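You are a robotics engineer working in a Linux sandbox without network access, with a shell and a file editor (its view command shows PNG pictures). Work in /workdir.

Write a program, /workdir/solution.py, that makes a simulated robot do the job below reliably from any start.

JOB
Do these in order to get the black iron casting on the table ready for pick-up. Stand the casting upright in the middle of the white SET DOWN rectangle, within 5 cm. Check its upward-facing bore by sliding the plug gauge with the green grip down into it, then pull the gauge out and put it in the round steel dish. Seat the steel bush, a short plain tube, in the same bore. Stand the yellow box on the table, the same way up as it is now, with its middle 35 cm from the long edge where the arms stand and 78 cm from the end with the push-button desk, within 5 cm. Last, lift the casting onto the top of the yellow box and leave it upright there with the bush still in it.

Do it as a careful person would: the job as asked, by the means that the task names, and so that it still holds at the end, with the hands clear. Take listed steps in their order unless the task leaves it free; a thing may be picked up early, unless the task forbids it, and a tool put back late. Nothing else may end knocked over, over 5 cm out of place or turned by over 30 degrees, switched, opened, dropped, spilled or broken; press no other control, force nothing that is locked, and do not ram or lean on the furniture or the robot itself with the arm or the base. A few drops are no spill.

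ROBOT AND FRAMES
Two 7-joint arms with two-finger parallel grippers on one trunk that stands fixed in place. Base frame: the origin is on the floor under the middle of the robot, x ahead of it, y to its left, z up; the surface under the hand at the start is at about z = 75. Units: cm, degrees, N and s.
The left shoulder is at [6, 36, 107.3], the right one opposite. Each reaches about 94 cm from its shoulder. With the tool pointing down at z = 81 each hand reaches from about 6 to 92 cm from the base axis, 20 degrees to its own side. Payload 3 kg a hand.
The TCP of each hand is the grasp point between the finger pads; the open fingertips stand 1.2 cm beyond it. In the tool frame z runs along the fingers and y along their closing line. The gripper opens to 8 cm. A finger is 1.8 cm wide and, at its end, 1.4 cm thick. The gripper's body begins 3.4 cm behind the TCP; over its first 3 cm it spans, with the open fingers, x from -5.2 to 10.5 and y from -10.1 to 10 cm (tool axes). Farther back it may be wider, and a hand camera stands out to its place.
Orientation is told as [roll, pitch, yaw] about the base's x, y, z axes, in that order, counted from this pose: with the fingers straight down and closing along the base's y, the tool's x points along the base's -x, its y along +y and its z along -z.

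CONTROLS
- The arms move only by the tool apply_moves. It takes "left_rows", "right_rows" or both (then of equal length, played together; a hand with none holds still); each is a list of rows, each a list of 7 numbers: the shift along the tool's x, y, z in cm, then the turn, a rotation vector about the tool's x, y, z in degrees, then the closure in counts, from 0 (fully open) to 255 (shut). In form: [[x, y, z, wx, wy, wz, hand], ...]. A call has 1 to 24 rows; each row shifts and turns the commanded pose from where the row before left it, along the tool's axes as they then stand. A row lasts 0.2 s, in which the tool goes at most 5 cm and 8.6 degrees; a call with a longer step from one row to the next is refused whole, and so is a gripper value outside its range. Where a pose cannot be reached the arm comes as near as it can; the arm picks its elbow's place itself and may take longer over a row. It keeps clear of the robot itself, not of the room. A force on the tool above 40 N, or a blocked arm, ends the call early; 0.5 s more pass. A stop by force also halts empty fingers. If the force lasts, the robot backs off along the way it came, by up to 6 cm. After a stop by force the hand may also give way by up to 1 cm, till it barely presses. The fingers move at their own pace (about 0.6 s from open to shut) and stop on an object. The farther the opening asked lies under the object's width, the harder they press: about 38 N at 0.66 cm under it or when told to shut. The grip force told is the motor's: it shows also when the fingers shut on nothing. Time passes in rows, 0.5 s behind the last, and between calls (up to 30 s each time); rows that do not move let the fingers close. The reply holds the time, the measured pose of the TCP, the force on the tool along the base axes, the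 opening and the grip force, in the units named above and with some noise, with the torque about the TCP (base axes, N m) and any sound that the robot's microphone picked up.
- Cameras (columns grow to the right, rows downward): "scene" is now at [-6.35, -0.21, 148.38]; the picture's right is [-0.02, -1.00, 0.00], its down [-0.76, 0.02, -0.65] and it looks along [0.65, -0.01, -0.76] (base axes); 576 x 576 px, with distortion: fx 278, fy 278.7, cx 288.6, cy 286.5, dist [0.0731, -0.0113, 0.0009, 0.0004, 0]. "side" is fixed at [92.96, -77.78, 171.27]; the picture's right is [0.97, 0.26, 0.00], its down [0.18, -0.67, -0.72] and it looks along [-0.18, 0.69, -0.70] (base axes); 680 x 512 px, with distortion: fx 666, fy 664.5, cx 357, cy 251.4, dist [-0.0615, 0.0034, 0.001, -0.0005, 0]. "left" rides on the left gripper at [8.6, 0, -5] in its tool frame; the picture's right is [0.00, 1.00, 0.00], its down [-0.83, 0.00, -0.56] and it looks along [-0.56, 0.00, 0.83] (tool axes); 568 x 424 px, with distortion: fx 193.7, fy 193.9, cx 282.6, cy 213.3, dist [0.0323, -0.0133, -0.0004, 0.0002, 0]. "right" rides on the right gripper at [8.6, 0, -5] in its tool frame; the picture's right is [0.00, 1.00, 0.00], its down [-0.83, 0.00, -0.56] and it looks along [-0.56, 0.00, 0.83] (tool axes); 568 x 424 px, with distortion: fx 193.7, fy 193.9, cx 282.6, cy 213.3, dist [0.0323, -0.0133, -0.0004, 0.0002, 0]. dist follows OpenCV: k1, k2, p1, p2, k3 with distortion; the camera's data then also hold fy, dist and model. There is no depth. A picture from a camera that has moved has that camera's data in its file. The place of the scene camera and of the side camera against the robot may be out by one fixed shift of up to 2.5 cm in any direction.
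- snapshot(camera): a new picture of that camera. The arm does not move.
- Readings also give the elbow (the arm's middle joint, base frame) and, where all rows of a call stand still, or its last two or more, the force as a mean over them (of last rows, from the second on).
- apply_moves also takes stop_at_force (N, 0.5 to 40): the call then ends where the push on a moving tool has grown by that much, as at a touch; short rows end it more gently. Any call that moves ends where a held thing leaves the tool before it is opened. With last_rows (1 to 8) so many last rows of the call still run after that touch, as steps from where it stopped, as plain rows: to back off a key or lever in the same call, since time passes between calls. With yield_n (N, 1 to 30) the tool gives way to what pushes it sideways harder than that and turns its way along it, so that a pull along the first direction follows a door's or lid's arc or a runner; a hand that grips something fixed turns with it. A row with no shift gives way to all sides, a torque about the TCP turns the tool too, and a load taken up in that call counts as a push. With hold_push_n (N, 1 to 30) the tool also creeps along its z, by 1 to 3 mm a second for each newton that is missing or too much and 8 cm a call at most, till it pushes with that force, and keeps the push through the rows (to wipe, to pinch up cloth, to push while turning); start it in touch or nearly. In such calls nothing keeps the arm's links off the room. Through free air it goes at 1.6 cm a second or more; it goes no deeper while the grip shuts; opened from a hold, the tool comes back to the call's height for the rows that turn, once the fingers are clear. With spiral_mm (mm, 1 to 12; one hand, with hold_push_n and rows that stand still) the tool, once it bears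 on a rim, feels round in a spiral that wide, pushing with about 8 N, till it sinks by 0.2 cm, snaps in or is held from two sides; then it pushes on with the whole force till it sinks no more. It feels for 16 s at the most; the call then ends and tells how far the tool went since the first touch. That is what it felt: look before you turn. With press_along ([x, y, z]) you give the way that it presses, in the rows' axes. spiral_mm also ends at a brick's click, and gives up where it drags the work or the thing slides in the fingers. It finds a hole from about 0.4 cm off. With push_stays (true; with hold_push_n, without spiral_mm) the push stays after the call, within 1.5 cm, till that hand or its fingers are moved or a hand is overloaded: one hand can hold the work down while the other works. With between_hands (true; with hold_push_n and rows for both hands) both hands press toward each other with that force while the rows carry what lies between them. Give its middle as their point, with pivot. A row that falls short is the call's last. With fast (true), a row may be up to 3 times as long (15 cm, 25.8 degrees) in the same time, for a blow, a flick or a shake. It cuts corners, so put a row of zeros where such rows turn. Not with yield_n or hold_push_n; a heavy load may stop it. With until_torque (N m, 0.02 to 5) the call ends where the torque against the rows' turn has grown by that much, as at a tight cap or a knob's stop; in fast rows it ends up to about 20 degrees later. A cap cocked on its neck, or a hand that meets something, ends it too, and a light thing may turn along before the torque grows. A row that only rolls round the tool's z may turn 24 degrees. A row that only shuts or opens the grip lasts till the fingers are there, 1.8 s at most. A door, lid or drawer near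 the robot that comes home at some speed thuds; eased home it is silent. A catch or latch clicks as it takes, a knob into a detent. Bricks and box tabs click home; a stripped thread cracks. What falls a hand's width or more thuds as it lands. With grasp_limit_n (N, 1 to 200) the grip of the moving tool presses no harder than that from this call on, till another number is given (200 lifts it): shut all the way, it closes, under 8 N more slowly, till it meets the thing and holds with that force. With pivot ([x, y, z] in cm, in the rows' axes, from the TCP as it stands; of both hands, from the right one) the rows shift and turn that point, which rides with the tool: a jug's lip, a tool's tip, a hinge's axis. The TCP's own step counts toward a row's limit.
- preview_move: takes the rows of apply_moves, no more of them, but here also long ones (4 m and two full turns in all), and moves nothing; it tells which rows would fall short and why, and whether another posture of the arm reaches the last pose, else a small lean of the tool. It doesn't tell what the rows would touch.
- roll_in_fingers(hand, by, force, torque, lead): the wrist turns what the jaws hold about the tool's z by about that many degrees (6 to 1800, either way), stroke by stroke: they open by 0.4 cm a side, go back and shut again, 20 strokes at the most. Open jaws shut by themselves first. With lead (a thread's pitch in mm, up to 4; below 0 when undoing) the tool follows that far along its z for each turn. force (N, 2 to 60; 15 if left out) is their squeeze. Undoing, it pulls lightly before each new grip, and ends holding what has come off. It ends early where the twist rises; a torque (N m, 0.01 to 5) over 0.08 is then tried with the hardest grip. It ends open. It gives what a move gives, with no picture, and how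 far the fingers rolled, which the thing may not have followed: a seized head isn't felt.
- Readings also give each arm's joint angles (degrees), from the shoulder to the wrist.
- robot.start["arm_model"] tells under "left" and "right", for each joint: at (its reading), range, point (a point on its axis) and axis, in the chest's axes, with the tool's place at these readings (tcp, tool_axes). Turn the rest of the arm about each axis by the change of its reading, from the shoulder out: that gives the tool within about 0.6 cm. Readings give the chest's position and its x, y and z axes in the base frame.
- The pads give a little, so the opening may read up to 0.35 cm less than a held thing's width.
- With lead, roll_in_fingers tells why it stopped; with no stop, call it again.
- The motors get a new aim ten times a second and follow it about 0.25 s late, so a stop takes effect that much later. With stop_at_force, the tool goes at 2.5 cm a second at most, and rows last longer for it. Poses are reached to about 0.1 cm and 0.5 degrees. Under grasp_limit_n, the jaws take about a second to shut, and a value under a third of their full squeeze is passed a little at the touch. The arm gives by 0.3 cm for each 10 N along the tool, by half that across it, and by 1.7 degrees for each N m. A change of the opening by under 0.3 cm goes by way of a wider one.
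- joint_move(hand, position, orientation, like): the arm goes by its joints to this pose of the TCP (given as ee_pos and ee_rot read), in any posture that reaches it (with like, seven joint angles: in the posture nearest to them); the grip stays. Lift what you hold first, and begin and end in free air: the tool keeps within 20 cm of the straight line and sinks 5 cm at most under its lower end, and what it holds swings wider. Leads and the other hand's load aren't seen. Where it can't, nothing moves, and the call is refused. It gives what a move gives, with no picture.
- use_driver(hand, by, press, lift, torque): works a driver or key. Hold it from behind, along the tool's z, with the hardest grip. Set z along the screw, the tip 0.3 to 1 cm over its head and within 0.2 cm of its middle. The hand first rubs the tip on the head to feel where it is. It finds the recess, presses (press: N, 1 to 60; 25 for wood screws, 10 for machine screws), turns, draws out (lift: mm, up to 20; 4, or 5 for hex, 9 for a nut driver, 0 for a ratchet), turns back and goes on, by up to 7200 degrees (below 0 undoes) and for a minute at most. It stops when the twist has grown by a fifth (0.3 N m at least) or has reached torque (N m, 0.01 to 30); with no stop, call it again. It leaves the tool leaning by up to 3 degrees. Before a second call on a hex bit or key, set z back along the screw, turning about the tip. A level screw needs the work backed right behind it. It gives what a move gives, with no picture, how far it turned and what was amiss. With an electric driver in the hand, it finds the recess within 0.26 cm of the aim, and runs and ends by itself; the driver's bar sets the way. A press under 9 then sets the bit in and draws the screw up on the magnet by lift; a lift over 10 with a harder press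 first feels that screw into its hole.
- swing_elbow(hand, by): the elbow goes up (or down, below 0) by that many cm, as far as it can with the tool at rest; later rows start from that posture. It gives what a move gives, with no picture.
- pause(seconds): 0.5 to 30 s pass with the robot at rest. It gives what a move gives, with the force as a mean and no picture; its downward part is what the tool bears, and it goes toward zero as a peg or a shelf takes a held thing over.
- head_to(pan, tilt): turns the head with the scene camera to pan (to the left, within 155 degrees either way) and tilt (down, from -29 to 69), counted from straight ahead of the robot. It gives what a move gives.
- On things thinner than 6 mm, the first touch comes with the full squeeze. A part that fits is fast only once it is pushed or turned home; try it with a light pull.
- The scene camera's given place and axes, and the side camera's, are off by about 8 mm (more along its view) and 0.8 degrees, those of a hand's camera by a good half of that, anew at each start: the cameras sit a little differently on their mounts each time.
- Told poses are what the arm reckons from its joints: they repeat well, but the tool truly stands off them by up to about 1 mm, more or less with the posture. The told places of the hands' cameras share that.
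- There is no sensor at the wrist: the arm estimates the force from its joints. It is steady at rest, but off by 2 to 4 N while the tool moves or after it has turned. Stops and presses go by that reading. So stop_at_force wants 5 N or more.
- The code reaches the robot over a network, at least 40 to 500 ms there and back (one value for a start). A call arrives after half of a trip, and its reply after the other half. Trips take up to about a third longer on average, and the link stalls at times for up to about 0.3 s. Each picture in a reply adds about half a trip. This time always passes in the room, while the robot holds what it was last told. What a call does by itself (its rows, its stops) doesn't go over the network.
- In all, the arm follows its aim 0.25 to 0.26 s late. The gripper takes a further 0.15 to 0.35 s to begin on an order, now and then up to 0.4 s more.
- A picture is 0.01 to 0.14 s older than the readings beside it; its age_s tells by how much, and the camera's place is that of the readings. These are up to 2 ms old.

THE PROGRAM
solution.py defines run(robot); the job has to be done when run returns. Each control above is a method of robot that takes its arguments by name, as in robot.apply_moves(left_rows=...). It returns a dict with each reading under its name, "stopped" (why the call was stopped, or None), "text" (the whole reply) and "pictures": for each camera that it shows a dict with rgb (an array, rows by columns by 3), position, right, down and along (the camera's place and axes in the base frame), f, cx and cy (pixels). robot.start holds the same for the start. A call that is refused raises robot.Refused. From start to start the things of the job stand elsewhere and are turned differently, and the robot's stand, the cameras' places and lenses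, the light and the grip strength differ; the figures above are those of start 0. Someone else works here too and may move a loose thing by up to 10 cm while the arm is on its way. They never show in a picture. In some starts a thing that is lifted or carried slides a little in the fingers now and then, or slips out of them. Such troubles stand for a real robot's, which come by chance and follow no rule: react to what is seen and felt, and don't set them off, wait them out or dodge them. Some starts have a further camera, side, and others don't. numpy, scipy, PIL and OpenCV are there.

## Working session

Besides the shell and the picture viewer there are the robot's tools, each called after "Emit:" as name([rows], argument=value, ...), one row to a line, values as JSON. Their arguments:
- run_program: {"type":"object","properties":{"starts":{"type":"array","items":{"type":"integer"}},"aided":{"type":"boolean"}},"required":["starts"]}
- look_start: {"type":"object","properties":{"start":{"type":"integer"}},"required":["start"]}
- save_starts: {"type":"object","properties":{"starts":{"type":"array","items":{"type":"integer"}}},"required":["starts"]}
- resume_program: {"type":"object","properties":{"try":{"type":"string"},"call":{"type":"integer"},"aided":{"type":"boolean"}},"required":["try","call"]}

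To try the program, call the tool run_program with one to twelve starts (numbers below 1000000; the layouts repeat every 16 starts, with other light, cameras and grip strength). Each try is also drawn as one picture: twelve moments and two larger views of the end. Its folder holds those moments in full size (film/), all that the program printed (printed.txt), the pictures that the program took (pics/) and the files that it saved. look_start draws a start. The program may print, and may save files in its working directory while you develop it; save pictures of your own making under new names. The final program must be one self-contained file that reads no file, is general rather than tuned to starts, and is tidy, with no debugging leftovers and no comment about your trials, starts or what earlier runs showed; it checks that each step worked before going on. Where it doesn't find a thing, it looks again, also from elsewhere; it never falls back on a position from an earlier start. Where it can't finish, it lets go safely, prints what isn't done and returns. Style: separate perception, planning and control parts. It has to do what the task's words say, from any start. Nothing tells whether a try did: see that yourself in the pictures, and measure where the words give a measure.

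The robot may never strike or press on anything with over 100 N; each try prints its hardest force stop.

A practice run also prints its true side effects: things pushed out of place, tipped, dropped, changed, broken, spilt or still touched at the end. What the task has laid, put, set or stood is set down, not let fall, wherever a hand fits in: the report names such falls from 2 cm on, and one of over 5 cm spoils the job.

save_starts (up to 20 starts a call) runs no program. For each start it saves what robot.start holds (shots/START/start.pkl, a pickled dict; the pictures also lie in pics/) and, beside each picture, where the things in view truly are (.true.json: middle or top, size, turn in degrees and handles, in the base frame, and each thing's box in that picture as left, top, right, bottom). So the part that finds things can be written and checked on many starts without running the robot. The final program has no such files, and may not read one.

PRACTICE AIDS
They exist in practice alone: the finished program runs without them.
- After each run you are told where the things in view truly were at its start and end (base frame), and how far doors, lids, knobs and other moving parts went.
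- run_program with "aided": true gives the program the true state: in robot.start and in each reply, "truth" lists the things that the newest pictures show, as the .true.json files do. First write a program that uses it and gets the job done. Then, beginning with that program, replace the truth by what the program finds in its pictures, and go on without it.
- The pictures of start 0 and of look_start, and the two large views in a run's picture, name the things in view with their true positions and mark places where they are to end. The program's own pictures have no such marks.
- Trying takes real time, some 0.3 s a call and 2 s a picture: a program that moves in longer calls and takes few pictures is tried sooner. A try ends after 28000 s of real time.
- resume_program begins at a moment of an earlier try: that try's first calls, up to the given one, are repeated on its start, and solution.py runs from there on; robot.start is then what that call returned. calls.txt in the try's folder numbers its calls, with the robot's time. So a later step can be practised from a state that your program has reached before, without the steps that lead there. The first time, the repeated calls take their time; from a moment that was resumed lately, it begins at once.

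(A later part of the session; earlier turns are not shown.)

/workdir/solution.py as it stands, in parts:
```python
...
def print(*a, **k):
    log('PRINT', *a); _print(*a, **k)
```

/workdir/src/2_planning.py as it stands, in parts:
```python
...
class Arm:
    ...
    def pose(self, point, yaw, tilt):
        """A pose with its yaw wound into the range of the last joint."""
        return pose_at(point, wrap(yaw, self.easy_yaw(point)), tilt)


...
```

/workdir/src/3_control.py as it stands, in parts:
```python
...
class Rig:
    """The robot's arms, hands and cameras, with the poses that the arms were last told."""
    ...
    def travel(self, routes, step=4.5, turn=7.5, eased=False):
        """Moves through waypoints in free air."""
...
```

```bash
cd /workdir; cat src/2_planning.py | sed -n 1,420p
```

```text
# ======================================================================================================
# Planning
# ======================================================================================================

HOVER = 9.0  # a hand looks once more from this far over its grip
CRUISE = TABLE + 32.0  # an empty hand passes over everything on the table at this height
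PARKED = {"left": pose_at((44, 28, 113), -45, 0), "right": pose_at((42, -44, 113), 40, 0)}
WALL_OPENING, PEG_PLAY = 3.8, 2.4
RIGHTING_GRIPS = ((0, 25), (0, 12), (180, -45), (180, -30))  # yaw from a lying peg's heading, and tilt
WALL_GRIPS = {"tall": [pose_at(TALL_WALL_GRIP, 0, tilt) for tilt in (20, 28, 35, 42)],
              "low": [pose_at(LOW_WALL_GRIP, 180, tilt) for tilt in (22, 28)]}
# Where one hand pinches a thing to draw it over the table: the point, the tilts, the width there and the dislike.
PINCHES = {"box": [((-7.0, -12.4, 18.8), (20, 35, 50), 0.2, 0.0), ((-7.0, 12.4, 18.8), (20, 35, 50), 0.2, 0.0),
                   ((-5.2, 11.5, 21.3), (-25, -12, 0, 15), 2.0, 1.5)],
           "casting": [(TALL_WALL_GRIP, (0, 14, 28, 42), WALL, 0.5), (LOW_WALL_GRIP, (-22, -35), WALL, 0.0)]}
PINCH_OPENINGS = {"box": 4.2, "casting": WALL_OPENING}
LEAST_SPREAD = 48  # the angle that two hands on the casting need between them
WEAK_GRIP = 22.5  # under this squeeze, friction alone does not hold the casting for long
BANK, GROUND_BANK = 38, 22
LIFT_OFF = 3.5  # the least height at which the casting is carried
ASIDE_COST = 6.0  # what it is worth not to have to put a thing aside
OPEN_GROUND = (52.0, 0.0)  # where the hands can come at a thing from most sides
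CAMERA_IN_TOOL, CAMERA_PITCH = np.array([8.6, 0.0, -5.0]), 34.0
AWAY, CLOSE, GONE, UNCHECKED = range(4)  # how a leg of a route stands to the thing that it works on


def lattice(xs, ys, zs):
    return np.array(list(itertools.product(xs, ys, zs)), float)


HAND_POINTS = np.vstack([
    lattice((-2.5, 0, 2.5), np.linspace(-10, 10, 11), (-3.8,)),
    lattice((-2.7, 2.7), np.linspace(-10.3, 10.3, 11), (-5.8, -7.9, -10)),
    lattice((0,), (-10.3, 10.3), (-5.8, -7.9, -10)),
    lattice((-5.2,), (-1.8, 0, 1.8), (-4.8, -6.6, -8.5)),
    lattice((8.0, 10.6), (-1.3, 1.3), (-4.8, -7.9)),
    lattice((4.5, 6.3), (-0.6, 0.6), (-7.2,))])
# Balls round the wrist and the hand, in the tool's frame: x, y, z, radius.
WRIST_BALLS = np.array([(0, 0, -13, 4.8), (5.5, 0, -13, 3.3), (0, 0, -19, 5.2), (0, 0, -25, 5.2)])
HAND_BALLS = np.array([(0, -7, -6.5, 3.8), (0, 0, -6.5, 3.8), (0, 7, -6.5, 3.8), (9.3, 0, -6.3, 2.0)])
POLE = np.array([-13.0, 0.0, 0.0, 0.0])  # it carries the robot's head


def finger_points(opening):
    outline = [(0, 1.2), (1.4, 1.2), (0, -0.6), (1.7, -0.6), (2.6, -2.0), (0.3, -2.0), (2.6, -3.5)]
    return np.array([(x, sign * (opening / 2 + y), z) for x in (-0.9, 0.9) for sign in (-1, 1) for y, z in outline])


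def in_base(poses, points):
    """Points of the tool at many poses."""
    return poses[..., None, :3] + points @ np.swapaxes(attitude(poses), -1, -2)


def crowding(gap, margin):
    """The cost of a clearance: none when ample, steep under the margin, endless under a third of it."""
    cost = np.clip(1 - gap / (margin + 2.5), 0, None) ** 2 + 20 * np.clip(1 - gap / margin, 0, None) ** 2
    return np.where(gap < margin / 3, np.inf, cost)


class Arm:
    """The kinematics of one arm, for many postures at once."""

    def __init__(self, side, start):
        model = start["arm_model"][side]
        origin, axes = np.array(start["chest position"], float), np.array(start["chest axes"], float)
        self.inward = -1.0 if side == "left" else 1.0
        self.at, self.limits = np.array(model["at"], float), np.array(model["range"], float)
        self.points = origin + np.array(model["point"]) @ axes
        self.axes = np.array(model["axis"]) @ axes
        self.axes /= np.linalg.norm(self.axes, axis=1, keepdims=True)
        self.tcp, self.tool = origin + np.array(model["tcp"]) @ axes, (np.array(model["tool_axes"]) @ axes).T
        self.shoulder = self.points[0]
        self.rest = self.follow(np.array([10.0, -30, 0, 136, 0, 73, -35]), np.tile(PARKED[side], (1, 4, 1)))[0][0, -1]

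    def forward(self, q):
        """The TCP, the tool's axes, and a point and the direction of each joint's axis."""
        turn, shift = np.tile(np.eye(3), (len(q), 1, 1)), np.zeros((len(q), 3))
        points, axes = [], []
        for point, axis, angle in zip(self.points, self.axes, np.radians(q - self.at).T):
            points.append(turn @ point + shift)
            axes.append(turn @ axis)
            cross = np.cross(np.eye(3), axis)
            turn = turn @ (np.eye(3) + np.sin(angle)[:, None, None] * cross
                           + (1 - np.cos(angle))[:, None, None] * (cross @ cross))
            shift = points[-1] - turn @ point
        return turn @ self.tcp + shift, turn @ self.tool, np.stack(points, 1), np.stack(axes, 1)

    def follow(self, posture, paths):
        """The postures along paths of poses, by the least motion of the joints, and the cost of each.

        Postures cost more near a joint's stop, near full stretch and where joints have to race.
        """
        q, postures, costs = np.broadcast_to(posture, (len(paths), 7)), [], []
        for poses in np.swapaxes(paths, 0, 1):
            wanted = attitude(poses)
            for _ in range(3):
                tcp, tool, points, axes = self.forward(q)
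                error = np.hstack([poses[:, :3] - tcp, 15 * np.cross(tool, wanted, axis=1).sum(2)])
                jacobian = np.concatenate([np.cross(axes, tcp[:, None] - points), 30 * axes], 2)
                normal = np.swapaxes(jacobian, 1, 2) @ jacobian + 0.3 * np.eye(6)
                step = (jacobian @ np.linalg.solve(normal, error[..., None]))[..., 0]
                q = q + np.clip(np.degrees(step), -25, 25)
            room = np.minimum(np.minimum(q - self.limits[:, 0], self.limits[:, 1] - q).min(1), q[:, 3] - 36)
            leverage = np.sqrt(np.linalg.eigvalsh(normal)[:, 0])
            cost = 3 * np.clip(1 - room / 25, 0, None) ** 2 + 4 * np.clip(1 - leverage / 9, 0, None) ** 2
            postures.append(q)
            costs.append(np.where((room > 2) & (np.linalg.norm(error, axis=1) < 0.5), cost, np.inf))
        return np.stack(postures, 1), np.stack(costs, 1)

    def postures_at(self, pose):
        """Distinct postures in which the arm reaches a pose."""
        seeds = np.random.default_rng(0).uniform(*(0.7 * self.limits.T), (90, 7))
        seeds[:, 3], seeds[:, 5] = 110, 60
        postures, costs = (each[:, -1] for each in self.follow(seeds, np.tile(pose, (len(seeds), 9, 1))))
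        found = []
        for index in np.argsort(costs)[:np.isfinite(costs).sum()]:
            if all(np.abs(postures[index] - posture).max() > 16 for posture in found):
                found.append(postures[index])
        return found

    def balls(self, q):
        """Balls that cover the links, then the hand: their centres for each posture, and their radii."""
        tcp, tool, points, axes = self.forward(q.reshape(-1, 7))
        shoulder, upper, elbow, wrist = (points[:, i] for i in (0, 2, 3, 4))
        bar, forearm = self.inward * axes[:, 5], -axes[:, 4]
        forearm = forearm * np.sign(((elbow - wrist) * forearm).sum(1, keepdims=True))
        links = [(shoulder - (0, 0, 18), 8), (shoulder, 10), ((shoulder + upper) / 2, 7.5), (upper, 7),
                 (elbow, 9), (wrist + 31 * forearm, 6.5),
                 (wrist + 22 * forearm, 6.5), (wrist + 14 * forearm + 5.5 * bar, 5),
                 (wrist + 7 * forearm + 7.5 * bar, 4.8), (wrist + 8 * bar, 5.3), (wrist, 6)]
        on_tool = np.vstack([WRIST_BALLS, HAND_BALLS])
        centres = np.concatenate([np.stack([centre for centre, _ in links], 1),
                                  tcp[:, None] + on_tool[:, :3] @ np.swapaxes(tool, 1, 2)], 1)
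        radii = np.array([radius for _, radius in links] + list(on_tool[:, 3]), np.float32)
        return centres.reshape(q.shape[:-1] + (-1, 3)).astype(np.float32), radii

    def heading(self, point):
        return np.degrees(np.arctan2(point[1] - self.shoulder[1], point[0] - self.shoulder[0]))

    def overreach(self, point):
        """The dislike of a point on the other arm's side."""
        return max(0, self.inward * point[1] - 10) / 8

    def easy_yaw(self, point):
        """The yaw at which the last joint is in the middle of its range."""
        return self.heading(point) + 45 * self.inward

    def pose(self, point, yaw, tilt):
        """A pose with its yaw wound into the range of the last joint."""
        return pose_at(point, wrap(yaw, self.easy_yaw(point)), tilt)


def subdivide(routes, counts):
    """Paths of poses along routes of waypoints, with so many steps for each leg."""
    legs = [routes[:, i, None] + (routes[:, i + 1, None] - routes[:, i, None]) * np.linspace(0, 1, n + 1)[1:, None]
            for i, n in enumerate(counts)]
    return np.concatenate(legs, 1)


def steps_for(routes):
    legs = np.abs(np.diff(routes, axis=1))
    return np.maximum(np.ceil(np.maximum(np.linalg.norm(legs[..., :3], axis=-1) / 4,
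                                         legs[..., 3:].max(-1) / 14).max(0)), 1).astype(int)


def meeting(one, two):
    """The cost of how near two arms come, for each pairing of their alternatives. Each is given by its balls."""
    (centres, radii), (others, other_radii) = one, two
    least = np.full((len(centres), len(others)), np.inf, np.float32)
    for step in range(max(centres.shape[1], others.shape[1])):
        a, b = (each[:, min(step, each.shape[1] - 1)].reshape(-1, 3) for each in (centres, others))
        squares = (a * a).sum(1)[:, None] + (b * b).sum(1) - 2 * a @ b.T
        distance = np.sqrt(np.abs(squares)).reshape(len(centres), len(radii), len(others), -1)
        least = np.minimum(least, ((distance - radii[:, None, None]).min(1) - other_radii).min(2))
    return np.where(least > -2.0, 2 * np.clip(1 - least / 3, 0, None) ** 2, np.inf)


class Motions:
    """Alternative motions of one arm. Each follows one of some routes, from a posture of its own."""

    def __init__(self, arm, routes, counts, stages, opening, postures, which=None, load=np.zeros((0, 3))):
        paths, stage = subdivide(np.array(routes, float), counts), np.repeat(stages, counts)
        self.which = np.arange(len(paths)) if which is None else np.asarray(which)
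        joints, strain = arm.follow(postures, paths[self.which])
        checked = stage != UNCHECKED
        self.stage, self.end = stage[checked], joints[:, -1]
        self.hand = in_base(paths[:, checked], np.vstack([HAND_POINTS, finger_points(opening), load]))
        self.loaded = len(load)
        self.balls = arm.balls(joints[:, checked])
        self.cost = strain[:, checked].max(1) + np.linalg.norm(np.diff(joints, axis=1), axis=-1).sum(1) / 600
        self.cost += self.links_near("pole", POLE)

    def links_near(self, name, place, live=slice(None)):
        centres, radii = self.balls
        gap = gap_to(name, place, centres[:, live, :-len(HAND_BALLS)]) - radii[:-len(HAND_BALLS)]
        return crowding(gap.min((1, 2), initial=np.inf), 2.0)

    def near(self, name, place, target=False):
        """The cost of how near each motion comes to a thing.

        Close to its target, the hand may touch it with its load, or with its fingers if it is empty.
        """
        live = self.stage <= (CLOSE if target else GONE)
        close = (self.stage[live] == CLOSE) & (target or name == "area")
        gap = gap_to(name, place, self.hand[:, live])
        gap[:, close, -self.loaded if self.loaded else len(HAND_POINTS):] = np.inf
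        hand = crowding(gap.min(2, initial=np.inf), np.where(close, 0.15 if target else 0.8, 1.2)).max(1, initial=0)
        return hand[self.which] + self.links_near(name, place, live)


@dataclass
class Hold:
    """How a hand holds a peg, told for the peg upright."""
    name: str
    side: str
    tilt: float
    height: float  # of the TCP over the peg's foot
    width: float
    play: float = PEG_PLAY  # how much wider the fingers come down on it

    @classmethod
    def by_top(cls, name, side, tilt):
        peg, lean = PEGS[name], np.radians(abs(tilt))
        return cls(name, side, tilt, peg.length - peg.pinch + 1.2 * np.cos(lean) + 0.9 * np.sin(lean), peg.width)

    def rims(self, margin=0.0):
        """Points round the two ends of the peg, in the tool's frame."""
        peg = PEGS[self.name]
        ends = [[0, 0, z - self.height, turn] for z in (-margin, peg.length) for turn in range(0, 360, 45)]
        return to_base(ends, (peg.width / 2 + margin, 0, 0)) @ attitude(pose_at((0, 0, 0), 0, self.tilt))

    def lowest(self, home):
        """How low the peg's foot gets in a home while it is held: the fingers have to stay over the bore's rim."""
        peg = PEGS[self.name]
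        return max(SEATS[home], BORE_TOP + 0.2 + peg.pinch - peg.length if home == "casting" else 0)

    def way_out(self, pose):
        """The poses by which the opened hand leaves the standing peg."""
        back = drawn_back(pose, 5) if abs(self.tilt) > 40 else raised(pose, 5)
        return [back, raised(back, 6)]


@dataclass
class Way:
    """A planned route of one hand."""
    cost: float
    route: list
    index: int  # which of the offered endings it has
    posture: np.ndarray  # in which the arm ends


@dataclass
class Errand:
    """How a hand takes a peg, and its ways: first down to the peg, then to each of its homes."""
    cost: float
    hold: Hold
    ways: list


@dataclass
class Carry:
    """How two hands take the casting, where they put it and how they carry it there."""
    cost: float
    grips: dict  # for each hand, its pose in the casting's frame
    postures: dict  # for each arm, the posture at its first waypoint
    goal: np.ndarray
    height: float
    bank: float
    blockers: list  # the things that have to be put aside first

    def routes(self, start):
        return {side: carry_route(grip, start, self.goal, self.height, self.bank) for side, grip in self.grips.items()}


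def grip_at(place, grip):
    """A pose given in a thing's frame, in the base frame."""
    return np.array([*to_base(place, grip[:3]), place[3] + grip[3], *grip[4:]])


def grip_of(place, pose):
    """A pose in a thing's frame."""
    return np.array([*to_local(place, pose[:3]), pose[3] - place[3], *pose[4:]])


def banked(grip, bank):
    """Where a grip on the casting goes when the casting rolls about a long edge of its base."""
    edge, turn = LOW_EDGE if bank > 0 else TALL_EDGE, Rotation.from_euler("x", bank, degrees=True).as_matrix()
    return pose_with(edge + turn @ (grip[:3] - edge), turn @ attitude(grip), grip[3])


def grounded(bank):
    """As much of a bank as the hands have room for while the casting's edge is down."""
    return np.clip(bank, -GROUND_BANK, GROUND_BANK)


def casting_between(start, goal, share):
    """The casting's place on a straight way along which it turns about its middle."""
    middle = to_base(start, CASTING_MIDDLE) * (1 - share) + to_base(goal, CASTING_MIDDLE) * share
    return casting_about(middle, start[3] * (1 - share) + goal[3] * share)


def casting_about(middle, yaw):
    return np.array([*to_base([*middle, yaw], np.negative(CASTING_MIDDLE)), yaw])


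def casting_sweep(start, goal, height):
    """Points of the casting's base on its way, and where it comes down."""
    base = lattice(np.linspace(-4, 11, 7), np.linspace(-4.7, 5.4, 5), (0,))
    way = np.vstack([to_base(casting_between(start, goal, share), base) for share in np.linspace(0, 1, 16)])
    way[:, 2] = height
    return way, to_base(goal, base)


CARRY_STAGES = [AWAY, AWAY, CLOSE] + [GONE] * 12
CARRY_COUNTS = [2, 2, 3, 2, 2, 2, 3, 3, 3, 3, 2, 2, 2, 2, 1]


def off_wall(pose):
    return [raised(pose, HOVER), drawn_back(raised(pose, HOVER), 8)]


def carry_route(grip, start, goal, height, bank):
    """A hand's waypoints: three that lead in, three for the lift-off, five across, three to land and two out."""
    tipped, aloft = banked(grip, grounded(bank)), banked(grip, bank)
    lift_off, landing = ([grip_at(end, grip), grip_at(end, tipped), grip_at(raised(end, LIFT_OFF), aloft)]
                         for end in (start, goal))
    across = [grip_at(at_height(casting_between(start, goal, share), height), aloft) for share in np.linspace(0, 1, 5)]
    hover = raised(lift_off[0], HOVER)
    near = drawn_back(hover, 6)
    return [at_height(near, max(near[2], CRUISE - 2)), near, hover, *lift_off, *across, *landing[::-1],
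            *off_wall(landing[0])]


def bore_hidden(casting, pose):
    """The dislike of a pose over the bore from which the hand's camera has to look past the tall wall."""
    return 2.5 * max(0, 1 - abs(wrap(pose[3] - casting[3] + 80)) / 70)


def drawing_route(name, grip, start, goal, yaw):
    """A hand's waypoints for drawing a thing over the table, wound to about a yaw: in, at the grip, along and out.

    The box first comes forward, clear of the small parts beside it, and then goes along the table.
    """
    if name == "box":
        stations = [start] + [np.array([goal[0], y, *start[2:]]) for y in (min(start[1], goal[1]), goal[1])]
    else:
        stations = [casting_between(start, goal, share) for share in np.linspace(0, 1, 5)]
    poses = np.array([grip_at(station, grip) for station in stations])
    poses[:, 3] += wrap(poses[0, 3], yaw) - poses[0, 3]
    return [drawn_back(poses[0], HOVER), *poses, drawn_back(poses[-1], HOVER)]


def transit(here, goal, height):
    """Waypoints from pose to pose, at no less than a height on the way across."""
    return [here, raised(here, max(0, height - here[2])), raised(goal, max(0, height - goal[2])), goal]


def ranked(ways):
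    return sorted((way for way in ways if np.isfinite(way.cost)), key=lambda way: way.cost)


def cheapest(ways):
    return ways[0].cost if ways else np.inf


def other(side):
    return SIDES[1 - SIDES.index(side)]


class Planner:
    """Chooses grips and routes that the arms reach and that keep clear of everything known."""

    def __init__(self, rig, places):
        self.rig, self.places = rig, places
        self.arms = {side: Arm(side, rig.readings) for side in SIDES}
        self.failures = []  # a peg and a hand, for each time that the hand could not bring it home
        self.weak = False  # whether the hands' grip has been felt to be weak

    # ---- one hand ----

    def _standing(self, side, posture=None):
        posture = self.rig.joints(side) if posture is None else posture
        return self.arms[side].balls(posture[None, None])

    def _judged(self, side, routes, stages, opening, target=None, hold=None, posture=None):
        """The motions of one arm along routes, with all their costs. stages tells how each leg stands to the target."""
        motions = Motions(self.arms[side], routes, steps_for(np.array(routes)), stages, opening,
                          self.rig.joints(side) if posture is None else posture,
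                          load=hold.rims() if hold else np.zeros((0, 3)))
        motions.cost += meeting(motions.balls, self._standing(other(side)))[:, 0]
        targets = [target, *self.cargo()] if target == "casting" else [target]
        for name, place in self.places.items():
            if not (hold and name == hold.name) and np.isfinite(motions.cost).any():
                motions.cost += motions.near(name, place, name in targets)
        return motions

    def _ways(self, side, ends, stages, opening, heights=None, after=None, **how):
        """The ways to some endings (dislike, list of poses), the best first; from here, or after another way.

        The hand crosses the table at no less than one of some heights (height, dislike). An empty hand keeps high.
        """
        here, posture = (after.route[-1], after.posture) if after else (self.rig.pose(side), None)
        options = [(index, dislike + extra + self.arms[side].overreach(end[0]), transit(here, end[0], height) + end[1:])
                   for index, (dislike, end) in enumerate(ends)
                   for height, extra in heights or [(0, apart(here, end[0]) / 20), (CRUISE, 0.4)]]
        motions = self._judged(side, [route for _, _, route in options], [UNCHECKED, AWAY, AWAY] + stages, opening,
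                               posture=posture, **how)
        return ranked(Way(cost + dislike, route, index, end)
                      for (index, dislike, route), cost, end in zip(options, motions.cost, motions.end))

    def ways_to(self, side, pose):
        return self._ways(side, [(0, [pose])], [], self.rig.opening(side))

    def swings(self, side, starts, ends):
        """Moves by the joints from postures to postures: their costs in the room, and their balls."""
        arm, (starts, ends) = self.arms[side], np.broadcast_arrays(np.atleast_2d(starts), np.atleast_2d(ends))
        joints = starts[:, None] + (ends - starts)[:, None] * np.linspace(0, 1, 13)[:, None]
        tcp = arm.forward(joints.reshape(-1, 7))[0].reshape(len(joints), -1, 3)
        line = tcp[:, :1] + (tcp[:, -1:] - tcp[:, :1]) * np.linspace(0, 1, 13)[:, None]
```

```bash
cd /workdir; awk '$2>415 && $2<436' runs/048_start110/calls.txt; cat src/9_debug.py | head -100; sed -n 1,80p src/0_shapes.py
```

```text
204 415.2 s apply_moves
205 418.2 s apply_moves
206 420.4 s apply_moves
207 422.1 s apply_moves
208 422.6 s preview_move
209 425.5 s apply_moves
210 426.9 s apply_moves
211 428.3 s apply_moves
212 430.0 s apply_moves
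213 430.9 s preview_move
214 431.2 s preview_move
215 433.5 s apply_moves
216 435.8 s apply_moves


# ---------------- practice only ----------------
import pickle, time, traceback
SHOTS, STEP, ARMS = [], [''], {}
np.set_printoptions(precision=2, suppress=True, linewidth=200)
_log = open('log.txt', 'w')
_print = print
def log(*a):
    _print(*a, file=_log, flush=True)

def _picture(self, camera):
    got = self.robot.snapshot(camera=camera)
    self.truth = got.get('truth')
    SHOTS.append(dict(cam=camera, pic=got['pictures'][camera], truth=self.truth, step=STEP[0], clock=self.readings['clock'], caller=[f.name for f in traceback.extract_stack()[-6:-1]],
                      pose=self.pose(camera) if camera in SIDES else None, opening=self.opening(camera) if camera in SIDES else None))
    return got['pictures'][camera]
Rig.picture = _picture

_play = Rig.play
def play(self, paths, **o):
    if not ARMS: ARMS.update({h: Arm(h, self.robot.start) for h in SIDES})
    pred = {h: ARMS[h].follow(self.joints(h), np.array([paths[h]]))[0][0, -1] for h in paths}
    s = _play(self, paths, **o); r = self.readings
    for h in paths:
        if not s and np.abs(pred[h] - self.joints(h)).max() > 12: print('  POSTURE t%.0f' % r['clock'], STEP[0], h, np.round(pred[h]).astype(int), np.round(self.joints(h)).astype(int))
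    log('   t%.0f' % r['clock'], traceback.extract_stack()[-2].name, *[(h[0], np.round(r[h + '_ee_pos'], 2).tolist(), np.round(self.pose(h)[3:]).tolist(), 'F', np.round(r[h + '_wrist_force']).astype(int).tolist(), 'w', r[h + '_gripper_width'], round(r[h + '_finger_force']), 'q', np.round(r[h + '_joint angles']).astype(int).tolist()) for h in paths], s or '')
    if s and 'as much as was asked' not in s and 'it sank' not in s: print('  STOP t%.0f' % r['clock'], STEP[0])
    return s
Rig.play = play

_swing = Rig.swing
def swing(self, side, pose, posture):
    q0, t0 = self.joints(side), self.readings['clock']
    if not _swing(self, side, pose, posture):
        print('  NOSWING', STEP[0], side); return False
    log('   t%.0f swing' % self.readings['clock'], side, pose, np.round(q0).astype(int), '->', np.round(self.joints(side)).astype(int), '%.1fs' % (self.readings['clock'] - t0))
    if np.abs(self.joints(side) - posture).max() > 15: print('  SWING', STEP[0], side, np.round(posture).astype(int), np.round(self.joints(side)).astype(int))
    return True
Rig.swing = swing
_in_reach = Rig.in_reach
def in_reach(self, routes):
    r = _in_reach(self, routes)
    if not r: print('  NOREACH', STEP[0])
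    return r
Rig.in_reach = in_reach

def _wrap(cls, name, show=None, loud=False):
    f = getattr(cls, name)
    def g(self, *a, **k):
        t = time.process_time()
        if loud: STEP[0] = name; log('STEP', name)
        r = f(self, *a, **k)
        log(name, [x for x in a if isinstance(x, (str, int, float))], '->', show(self, r) if show else r, '(%.1fs)' % (time.process_time() - t))
        return r
    setattr(cls, name, g)
for _n in ('survey', 'casting_to_area', 'check_bore', 'gauge_to_dish', 'seat_bush', 'move_box', 'casting_to_box'): _wrap(Job, _n, loud=True)
_wrap(Eyes, 'likeliest', lambda s, r: (round(float(r[0]), 2), r[1])); _wrap(Planner, 'errands', lambda s, r: [(round(float(e.cost), 1), e.hold.side, e.hold.tilt) for e in r]); _wrap(Planner, 'open_place'); _wrap(Planner, 'slides', lambda s, r: r and (round(float(r[0][0].cost), 1), r[0][1:]))
_wrap(Planner, 'righting', lambda s, r: r and (r[0], r[1].cost, r[1].route[-1], r[2])); _wrap(Job, 'confirmed', lambda s, r: r and (round(float(r.cost), 1), r.route[2:]))
_wrap(Planner, 'casting_carries', lambda s, r: (len(r), r and r[0])); _wrap(Planner, 'places_aside', lambda s, r: r[:2])

_glance = Job.glance
def glance(self, name, side):
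    before = self.places[name].copy(); r = _glance(self, name, side)
    if not r: print('  MOVED', STEP[0], name, before, '->', self.places[name], 't%.0f' % self.rig.readings['clock'])
    if self.held and self.rig.truth:
        for t in self.rig.truth:
            if t['name'].endswith(self.held.name):
                d = np.array(t['centre']) - self.rig.measured(side)[0]; d[2] += self.held.height - PEGS[self.held.name].length / 2
                log('held', t['name'], d, t['tilt'])
                if np.abs(d).max() > 0.5 or t['tilt'] > 1: print('  SLID', t['name'], d, t['tilt'])
    return r
Job.glance = glance
_put_aside = Job.put_aside
def put_aside(self, name, places):
    print('  aside', name, self.places[name], places[:1]); return _put_aside(self, name, places)
Job.put_aside = put_aside

_run = run
def run(robot):
    try:
        _run(robot)
    except Exception:
        log(traceback.format_exc()); _print('CRASH', traceback.format_exc()[-500:])
    finally:
        pickle.dump(SHOTS, open('shots.pkl', 'wb'))

def print(*a, **k):
    log('PRINT', *a); _print(*a, **k)
"""Get the iron casting ready for pick-up.

The hands' cameras survey the table, and look again at each thing just before it is taken. The casting
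is heavier than one hand's payload, so both hands carry it, each by one of its long walls; what stands
in their way is put aside first. Where the grip is weak they *bank* it, so that part of its weight lies
square on the pads. One hand takes the plug gauge and the bush (the *pegs*) by their tops and feels them
into the bore. The yellow box is pinched at a free edge and drawn to its place.

Each step is checked by sight or by touch. After a setback the hands set down what they hold, the table
is surveyed afresh, a fallen peg is stood up, and the job goes on with the first step that is not done.

Lengths are in cm, angles in degrees, forces in N, all in the base frame unless said otherwise.
A *place* is [x, y, z, yaw] of a thing's foot. A *pose* is [x, y, z, yaw, tilt, roll] of a TCP: the fingers
point down, lean by tilt toward the heading yaw and close across that heading, about which the hand may roll.
"""
import itertools
from dataclasses import dataclass

import cv2
import numpy as np
from scipy import ndimage, optimize
from scipy.spatial.transform import Rotation

# ======================================================================================================
# Shapes of the things, each in its own frame
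# ======================================================================================================

SIDES = ("left", "right")
TABLE = 75.0
BOX_FROM_EDGE, BOX_FROM_END = 35.0, 78.0
TOLERANCE = 5.0

# From the middle of the rectangle: about where the table's corner at the push-button desk is, and the part of
# the table on which things are sought.
TABLE_CORNER = (-36.0, 41.0, 0.0)
TABLE_MIDDLE, TABLE_REACH = (-5.0, -20.0, 0.0), (31.0, 61.0)

# Casting: the origin lies under the bore, x points to its closed end and y to its tall wall.
CASTING_MIDDLE = (3.5, 0.35, 0.0)
CASTING_WEIGHT, WALL = 31.0, 1.75
LOW_EDGE, TALL_EDGE = (0.0, -4.3, 0.0), (0.0, 5.3, 0.0)  # on the long edges of its base
BORE_TOP, BORE_BOTTOM = 5.0, 1.2
TALL_WALL_GRIP, LOW_WALL_GRIP = (1.5, 4.5, 8.4), (4.8, -3.5, 4.2)  # the centre of mass lies midway between them

# Box: the origin lies under its middle and its open side faces -x.
BOX_TOP = 21.6
BOX_TOP_MIDDLE = (0.8, 0.0, BOX_TOP)

DISH_RIM, DISH_FLOOR = 4.2, 1.4

# How high a peg's foot stands in each of its homes, and how high it comes in. A spot is a free place on the table.
SEATS = {"casting": BORE_BOTTOM, "dish": DISH_FLOOR, "spot": 0.0}
ENTRIES = {"casting": BORE_TOP + 2.6, "dish": DISH_RIM + 2.0, "spot": 3.0}


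@dataclass(frozen=True)
class Peg:
    """An upright cylinder that goes into the bore."""
    length: float
    width: float
    pinch: float  # how much of its upper end the fingers take
    waist: float  # how far from its foot they take it when it lies
    waist_width: float


PEGS = {"gauge": Peg(10.4, 3.2, 2.2, 5.8, 1.8), "bush": Peg(5.2, 2.8, 2.6, 3.9, 2.8)}

# Solids are upright prisms: x from, x to, y from, y to, top, and a radius added round them. With a radius
# under 0, the solid is a thin wall at that distance.
SOLIDS = {
    "casting": [(-4.0, 11.0, -4.65, 5.35, 1.2, 0), (0, 0, 0, 0, BORE_TOP, 2.2), (-3.5, 7.5, -4.4, -2.6, 5.0, 0),
                (7.0, 10.8, -3.5, 5.2, 4.4, 0), (-2.2, 1.8, 3.7, 5.3, 9.9, 0), (1.8, 2.8, 3.7, 5.3, 9.2, 0),
                (2.8, 3.8, 3.7, 5.3, 8.2, 0), (3.8, 5.0, 3.7, 5.3, 7.3, 0), (5.0, 8.3, 3.7, 5.3, 6.2, 0),
                (-4.0, -2.9, 1.3, 4.9, 6.45, 0), (-4.0, -1.2, 0.5, 3.7, 5.7, 0)],
    "gauge": [(0, 0, 0, 0, 10.4, 1.6)],
    "bush": [(0, 0, 0, 0, 5.2, 1.4)],
    "lying gauge": [(-4.2, 4.2, 0, 0, 3.2, 1.6)],
    "lying bush": [(-1.8, 1.8, 0, 0, 2.8, 1.4)],
    "dish": [(0, 0, 0, 0, 0.6, 7.0), (0, 0, 0, 0, DISH_RIM, -7.2)],
    "spot": [],
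```

```bash
cd /workdir; cat src/0_shapes.py src/1_perception.py src/2_planning.py src/3_control.py src/4_job.py > solution.py; cat >> solution.py <<'EOF'

def run(robot):
    rig = Rig(robot)
    real = robot.apply_moves
    class Spy:
        Refused = robot.Refused
        def apply_moves(self, **k):
            r = real(**k); print(len(k['right_rows']), 'rows; stopped', r['stopped'], '\n', r['text'][:1500]); return r
    rig.robot = Spy()
    rig.closure['right'] = 255
    print(rig.pose('right'))
    print(robot.start['text'][:600])
    try:
        rig.travel({'right': [np.array([46.81, 22.7, 83.8, 195, -78, 0.])]}, step=4, eased=True)
    except Setback as e:
        print(e)
EOF
sed -n 80,176p src/0_shapes.py
```

```text
    "spot": [],
    "pole": [(0, 0, 0, 0, 160, 4.5)],
    "box": [(-6.4, 7.8, -12.5, 12.5, BOX_TOP, 0), (-7.8, -6.4, -12.5, -12.2, BOX_TOP, 0),
            (-7.8, -6.4, 12.2, 12.5, BOX_TOP, 0)],
    # The furniture of the cell, from the middle of the rectangle: table, push-button desk, small parts,
    # the fences at both ends, the machine's low fixture and its tall parts.
    "area": [(-200, 200, -200, 200, 0, 0), (-8, 30, 26, 45, 10.5, 0),
             (13, 60, -17, 45, 3.3, 0), (19, 32, -36, -17, 3.3, 0),
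             (-46, 200, 41, 200, 200, 0), (-46, 200, -200, -100, 200, 0),
             (19, 200, -200, -67, 14, 0), (35, 200, -200, -67, 200, 0), (48, 200, -200, 200, 200, 0)],
}


def lying(place):
    """A lying peg's place is under its middle, heads toward its foot and has its tilt as a fifth number."""
    return len(place) > 4


def shape_of(name, place):
    return "lying " + name if lying(place) else name


def to_base(place, points):
    """Points given in the frame of a place (or of many places), in the base frame."""
    place, points = np.asarray(place, float), np.asarray(points, float)
    c, s = np.cos(np.radians(place[..., 3])), np.sin(np.radians(place[..., 3]))
    x, y, z = points[..., 0], points[..., 1], points[..., 2]
    return np.stack(np.broadcast_arrays(c * x - s * y, s * x + c * y, z), -1) + place[..., :3]


def to_local(place, points):
    return to_base([0, 0, 0, -place[3]], np.asarray(points, float) - place[:3])


def gap_to(name, place, points):
    """The distance from points to a thing."""
    local = to_local(place, points).astype(np.float32)
    gap = np.full(local.shape[:-1], np.inf, np.float32)
    for x0, x1, y0, y1, top, radius in SOLIDS[shape_of(name, place)]:
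        dx = np.maximum(np.abs(local[..., 0] - (x0 + x1) / 2) - (x1 - x0) / 2, 0)
        dy = np.maximum(np.abs(local[..., 1] - (y0 + y1) / 2) - (y1 - y0) / 2, 0)
        aside = np.sqrt(dx * dx + dy * dy) - abs(radius)
        aside = np.maximum(aside if radius >= 0 else np.abs(aside) - 0.3, 0)
        above = np.maximum(local[..., 2] - top, 0)
        gap = np.minimum(gap, np.sqrt(aside * aside + above * above))
    return gap


def attitude(poses):
    """The tool's axes, as columns, at one or many poses."""
    angles = np.radians(poses[..., 3:, None])
    (c, ct, cr), (s, st, sr) = np.moveaxis(np.cos(angles), -2, 0), np.moveaxis(np.sin(angles), -2, 0)
    ahead, across, up = np.concatenate([c, s, 0 * c], -1), np.concatenate([-s, c, 0 * c], -1), np.array([0, 0, 1])
    across, up = cr * across + sr * up, cr * up - sr * across
    return np.stack([-ct * ahead - st * up, across, st * ahead - ct * up], -1)


def pose_at(point, yaw, tilt):
    return np.array([*point[:3], yaw, tilt, 0], float)


def pose_with(point, axes, about):
    """The pose that has these axes, with its yaw wound to about an angle."""
    yaw, tilt = np.degrees(np.arctan2([-axes[0, 1], -axes[2, 0]], [axes[1, 1], -axes[2, 2]]))
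    return np.array([*point, wrap(yaw, about), tilt, np.degrees(np.arcsin(axes[2, 1]))])


def shifted(pose, by):
    out = np.array(pose, float)
    out[:3] += by
    return out


def raised(pose, height):
    return shifted(pose, (0, 0, height))


def at_height(pose, height):
    return raised(pose, height - pose[2])


def drawn_back(pose, distance):
    return shifted(pose, -distance * attitude(pose)[:, 2])


def wrap(angle, about=0.0):
    return (angle - about + 180) % 360 - 180 + about


def apart(a, b):
    """The level distance between two points, places or poses."""
    return float(np.hypot(a[0] - b[0], a[1] - b[1]))


class Setback(Exception):
    """A step did not go as planned and has to be taken up again."""
```

Emit:
resume_program(try="048_start110", call=207)

```text
start 110: the program ran to its end; ended at 428 s after 1 calls; force stops 0; side effects: none; picture: runs/049_start110/film.png
truly, at the start (base frame, cm): iron casting middle [39.1, -4.5, 79.9], turned 96.0 degrees; fixture table set-down area top [61.0, 17.0, 75.0], turned -180.0 degrees; plug gauge middle [46.4, 21.3, 80.2], turned -131.0 degrees; bore top [39.9, -7.9, 76.2], turned 96.0 degrees; steel parts dish middle [35.2, 41.1, 77.1], turned -135.0 degrees; steel bush middle [68.7, -2.3, 77.6], turned -22.0 degrees; yellow box middle [81.7, -30.1, 85.8], turned -91.0 degrees; fixture table top [83.0, 3.0, 75.0], turned -180.0 degrees
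truly, at the end (base frame, cm): iron casting middle [60.9, 16.9, 79.9], turned 89.0 degrees; fixture table set-down area top [61.0, 17.0, 75.0], turned -180.0 degrees; plug gauge middle [49.9, 22.7, 76.6], turned -95.0 degrees; bore top [61.2, 13.4, 76.2], turned 89.0 degrees; steel parts dish middle [35.2, 41.1, 77.1], turned -135.0 degrees; steel bush middle [68.7, -2.3, 77.6], turned -22.0 degrees; yellow box middle [81.7, -30.1, 85.8], turned -91.0 degrees; fixture table top [83.0, 3.0, 75.0], turned -180.0 degrees; outer green start button middle [57.5, 48.7, 81.8], slid to -0.0 (shut 0.0, open 0.4); blue reset button middle [63.5, 48.7, 81.8], slid to -0.0 (shut 0.0, open 0.4); red emergency stop middle [70.5, 48.7, 83.6], slid to 0.0 (shut 0.0, open 0.8); bush tray middle [82.5, 20.0, 76.1], turned -180.0 degrees; power switch middle [77.5, 48.7, 82.4], turned to 90.0 degrees (shut 0.0, open 90.0); washer middle [75.0, -5.0, 75.1], turned -180.0 degrees; sponge middle [86.5, 8.0, 76.6]; spanner middle [83.5, 0.7, 75.4], turned -177.0 degrees
truly, parts that move: outer green start button slides from 0 (shut) to 4 (open) mm: -0 at the start, -0 to -0 on the way, -0 at the end; blue reset button slides from 0 (shut) to 4 (open) mm: -0 at the start, -0 to -0 on the way, -0 at the end; red emergency stop slides from 0 (shut) to 8 (open) mm: 0 at the start, 0 to 0 on the way, 0 at the end; power switch turns from 0 (shut) to 90 (open) degrees: 90 at the start, 90 to 90 on the way, 90 at the end
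[4.68400000e+01 2.22300000e+01 7.96700000e+01 1.17921133e+02
 1.22000180e+01 9.77415872e-02]
clock: 422.1
left_ee_pos: [43.99, 27.97, 112.99]
left_ee_rot: [0.0, -0.1, -44.9]
left_wrist_force: [0.7, 0.4, 0.0]
left_torque: [-0.08, 0.18, 0.0]
left_gripper_width: 4.13
left_finger_force: 0.1
left_joint angles: [10.7, -30.5, 1.0, 140.0, 0.6, 70.5, -33.6]
left_elbow: [-2.81, 37.52, 138.68]
right_ee_pos: [46.84, 22.23, 79.67]
right_ee_rot: [0.1, -12.2, 117.9]
right_wrist_force: [-0.8, 0.7, -3.6]
right_torque: [-0.11, -0.05, -0.1]
right_gripper_width: 1.65
right_finger_force: 24.3
right_joint angles: [40.8, 48.7, 14.7, 91.0, 0.6, 36.8, -68.2]
right_elbow: [26.6, -15.5, 122.2]
right joints allo
24 rows; stopped stopped in row 23 (right hand): the held thing left the tool; the commanded pose is now the measured one 
 clock: 427.5
left_ee_pos: [43.96, 27.97, 112.99]
left_ee_rot: [0.0, -0.1, -44.9]
left_wrist_force: [-0.4, 0.5, 0.8]
left_torque: [-0.07, -0.06, -0.09]
left_gripper_width: 4.13
left_finger_force: 0.1
left_joint angles: [10.7, -30.5, 1.0, 140.0, 0.6, 70.5, -33.6]
left_elbow: [-2.81, 37.52, 138.68]
right_ee_pos: [46.82, 22.72, 83.56]
right_ee_rot: [0.9, 71.8, -169.2]
right_wrist_force: [-2.6, 1.5, -0.2]
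right_torque: [0.08, -0.38, -0.01]
right_gripper_width: 0.0
right_finger_force: 18.6
right_joint angles: [89.3, 49.8, -30.3, 100.0, -96.0, 39.3, -30.4]
right_elbow: [10.51, -7.3, 122.19]
right joints allow a turn about the tool's z of: [150.0, -170.0]
chest position: [-0.03, -0.01, 107.31]
chest axes: [[1.0, 0.0, 0.0002], [0.0, 1.0, 0.0], [-0.0002, 0.0, 1.0]]
head pan, tilt: [8.1, 52.1]
stopped in row 23 (right hand): the held thing left the tool; the commanded pose is now the measured one
stopped in row 23 (right hand): the held thing left the tool; the commanded pose is now the measured one
```

```bash
cd /workdir; cat > solution.py <<'EOF'
def run(robot):
    print(robot.start['stopped']); print('\n'.join(l for l in robot.start['text'].split('\n') if not l.startswith('left')))
EOF
```

```text
(no output)
```

Emit:
resume_program(try="048_start110", call=209)

```text
start 110: the program ran to its end; ended at 426 s after 0 calls; force stops 0; side effects: plug gauge is still touched; picture: runs/050_start110/film.png
truly, at the start (base frame, cm): iron casting middle [39.1, -4.5, 79.9], turned 96.0 degrees; fixture table set-down area top [61.0, 17.0, 75.0], turned -180.0 degrees; plug gauge middle [46.4, 21.3, 80.2], turned -131.0 degrees; bore top [39.9, -7.9, 76.2], turned 96.0 degrees; steel parts dish middle [35.2, 41.1, 77.1], turned -135.0 degrees; steel bush middle [68.7, -2.3, 77.6], turned -22.0 degrees; yellow box middle [81.7, -30.1, 85.8], turned -91.0 degrees; fixture table top [83.0, 3.0, 75.0], turned -180.0 degrees
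truly, at the end (base frame, cm): iron casting middle [60.8, 16.9, 79.9], turned 90.0 degrees; plug gauge middle [46.7, 22.5, 83.6], turned -139.0 degrees; bore top [61.2, 13.4, 76.2], turned 90.0 degrees; steel parts dish middle [35.2, 41.1, 77.1], turned -135.0 degrees; steel bush middle [68.7, -2.3, 77.6], turned -22.0 degrees; yellow box middle [81.7, -30.1, 85.8], turned -91.0 degrees; fixture table top [83.0, 3.0, 75.0], turned -180.0 degrees; outer green start button middle [57.5, 48.7, 81.8], slid to -0.0 (shut 0.0, open 0.4); blue reset button middle [63.5, 48.7, 81.8], slid to -0.0 (shut 0.0, open 0.4); red emergency stop middle [70.5, 48.7, 83.6], slid to 0.0 (shut 0.0, open 0.8); bush tray middle [82.5, 20.0, 76.1], turned -180.0 degrees; washer middle [75.0, -5.0, 75.1], turned -180.0 degrees; power switch middle [77.5, 48.7, 82.4], turned to 90.0 degrees (shut 0.0, open 90.0); sponge middle [86.5, 8.0, 76.6]; spanner middle [83.5, 0.7, 75.4], turned -177.0 degrees
truly, parts that move: outer green start button slides from 0 (shut) to 4 (open) mm: -0 at the start, -0 to -0 on the way, -0 at the end; blue reset button slides from 0 (shut) to 4 (open) mm: -0 at the start, -0 to -0 on the way, -0 at the end; red emergency stop slides from 0 (shut) to 8 (open) mm: 0 at the start, 0 to 0 on the way, 0 at the end; power switch turns from 0 (shut) to 90 (open) degrees: 90 at the start, 90 to 90 on the way, 90 at the end
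None
clock: 425.5
right_ee_pos: [46.8, 22.35, 83.8]
right_ee_rot: [-0.2, 3.3, 130.7]
right_wrist_force: [-1.4, -0.3, -3.8]
right_torque: [0.09, -0.13, -0.05]
right_gripper_width: 1.65
right_finger_force: 24.3
right_joint angles: [48.5, 45.8, 9.0, 85.6, -12.6, 50.3, -67.7]
right_elbow: [23.8, -13.9, 123.5]
right hand out of reach, approached as far as the arm can: row 10 (row 10: the arm would meet the other arm; short by 0.0 cm and 6.0 degrees)
right joints allow a turn about the tool's z of: [90.0, -160.0]
chest position: [-0.01, -0.01, 107.31]
chest axes: [[1.0, 0.0, -0.0001], [0.0, 1.0, 0.0], [0.0001, 0.0, 1.0]]
head pan, tilt: [8.1, 52.1]
```

```bash
cd /workdir; cat > solution.py <<'EOF'
import numpy as np
from scipy.spatial.transform import Rotation
def show(r):
    print(r['stopped'], r['right_ee_pos'], r['right_ee_rot'], [l for l in r['text'].split('\n') if 'reach' in l or 'short' in l])
def axes(r):
    return Rotation.from_euler("xyz", r["right_ee_rot"], degrees=True).as_matrix() @ np.diag([-1.0, 1.0, -1.0])
def run(robot):
    r = robot.start; show(r)
    r = robot.apply_moves(right_rows=[[0,0,0,0,0,0,255]]*3); show(r)
    A = axes(r); d = A.T @ np.array([0, -3., 0])
    for k in range(2):
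        r = robot.apply_moves(right_rows=[[*map(float, d),0,0,0,255]]*2); show(r)
    # far reach
    A = axes(r); d = A.T @ np.array([4.5, 0., 1.5])
    r = robot.apply_moves(right_rows=[[*map(float, d),0,0,0,255]]*20); show(r); print(r['clock'])
    r = robot.apply_moves(right_rows=[[0,0,0,0,0,0,255]]*3); show(r)
    A = axes(r); d = A.T @ np.array([-3, 0., 0])
    r = robot.apply_moves(right_rows=[[*map(float, d),0,0,0,255]]*2); show(r)
EOF
grep -l "fell short" runs/*/log.txt | head -30
```

```text
runs/018_start3/log.txt
runs/018_start5/log.txt
runs/022_start10/log.txt
runs/022_start14/log.txt
runs/022_start15/log.txt
runs/048_start110/log.txt
```

Emit:
resume_program(try="048_start110", call=209)

```text
start 110: the program ran to its end; ended at 436 s after 6 calls; force stops 0; side effects: plug gauge is still touched; picture: runs/051_start110/film.png
truly, at the start (base frame, cm): iron casting middle [39.1, -4.5, 79.9], turned 96.0 degrees; fixture table set-down area top [61.0, 17.0, 75.0], turned -180.0 degrees; plug gauge middle [46.4, 21.3, 80.2], turned -131.0 degrees; bore top [39.9, -7.9, 76.2], turned 96.0 degrees; steel parts dish middle [35.2, 41.1, 77.1], turned -135.0 degrees; steel bush middle [68.7, -2.3, 77.6], turned -22.0 degrees; yellow box middle [81.7, -30.1, 85.8], turned -91.0 degrees; fixture table top [83.0, 3.0, 75.0], turned -180.0 degrees
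truly, at the end (base frame, cm): iron casting middle [60.8, 16.9, 79.9], turned 90.0 degrees; plug gauge middle [65.7, 10.6, 92.0], turned -139.0 degrees; bore top [61.2, 13.4, 76.2], turned 90.0 degrees; steel parts dish middle [35.2, 41.1, 77.1], turned -135.0 degrees; steel bush middle [68.7, -2.3, 77.6], turned -22.0 degrees; yellow box middle [81.7, -30.1, 85.8], turned -91.0 degrees; fixture table top [83.0, 3.0, 75.0], turned -180.0 degrees; washer middle [75.0, -5.0, 75.1], turned -180.0 degrees; bush tray middle [82.5, 20.0, 76.1], turned -180.0 degrees; spanner middle [83.5, 0.7, 75.4], turned -177.0 degrees; sponge middle [86.5, 8.0, 76.6]; marker pen middle [85.5, -4.5, 75.9], turned 176.0 degrees; nut middle [97.0, 2.0, 75.4], turned -170.0 degrees; bolt middle [99.0, 11.5, 75.9], turned -160.0 degrees; red emergency stop middle [70.5, 48.7, 83.6], slid to 0.0 (shut 0.0, open 0.8); blue reset button middle [63.5, 48.7, 81.8], slid to -0.0 (shut 0.0, open 0.4)
truly, parts that move: outer green start button slides from 0 (shut) to 4 (open) mm: -0 at the start, -0 to -0 on the way, -0 at the end; blue reset button slides from 0 (shut) to 4 (open) mm: -0 at the start, -0 to -0 on the way, -0 at the end; red emergency stop slides from 0 (shut) to 8 (open) mm: 0 at the start, 0 to 0 on the way, 0 at the end; power switch turns from 0 (shut) to 90 (open) degrees: 90 at the start, 90 to 90 on the way, 90 at the end
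None [46.8, 22.35, 83.8] [-0.2, 3.3, 130.7] ['right hand out of reach, approached as far as the arm can: row 10 (row 10: the arm would meet the other arm; short by 0.0 cm and 6.0 degrees)']
None [46.8, 22.35, 83.8] [-0.2, 3.3, 130.6] []
None [46.88, 16.44, 83.83] [-0.2, 3.3, 130.6] []
None [46.91, 10.44, 83.85] [0.0, 3.1, 130.7] []
None [71.82, 10.52, 92.15] [0.0, 3.1, 130.8] ['right hand out of reach, approached as far as the arm can: row 6 (row 6: the arm is stretched; short by 2.1 cm and 0.0 degrees)']
433.0
None [71.84, 10.52, 92.19] [-0.1, 3.1, 130.7] []
None [65.9, 10.39, 92.21] [0.0, 3.1, 130.7] []
```

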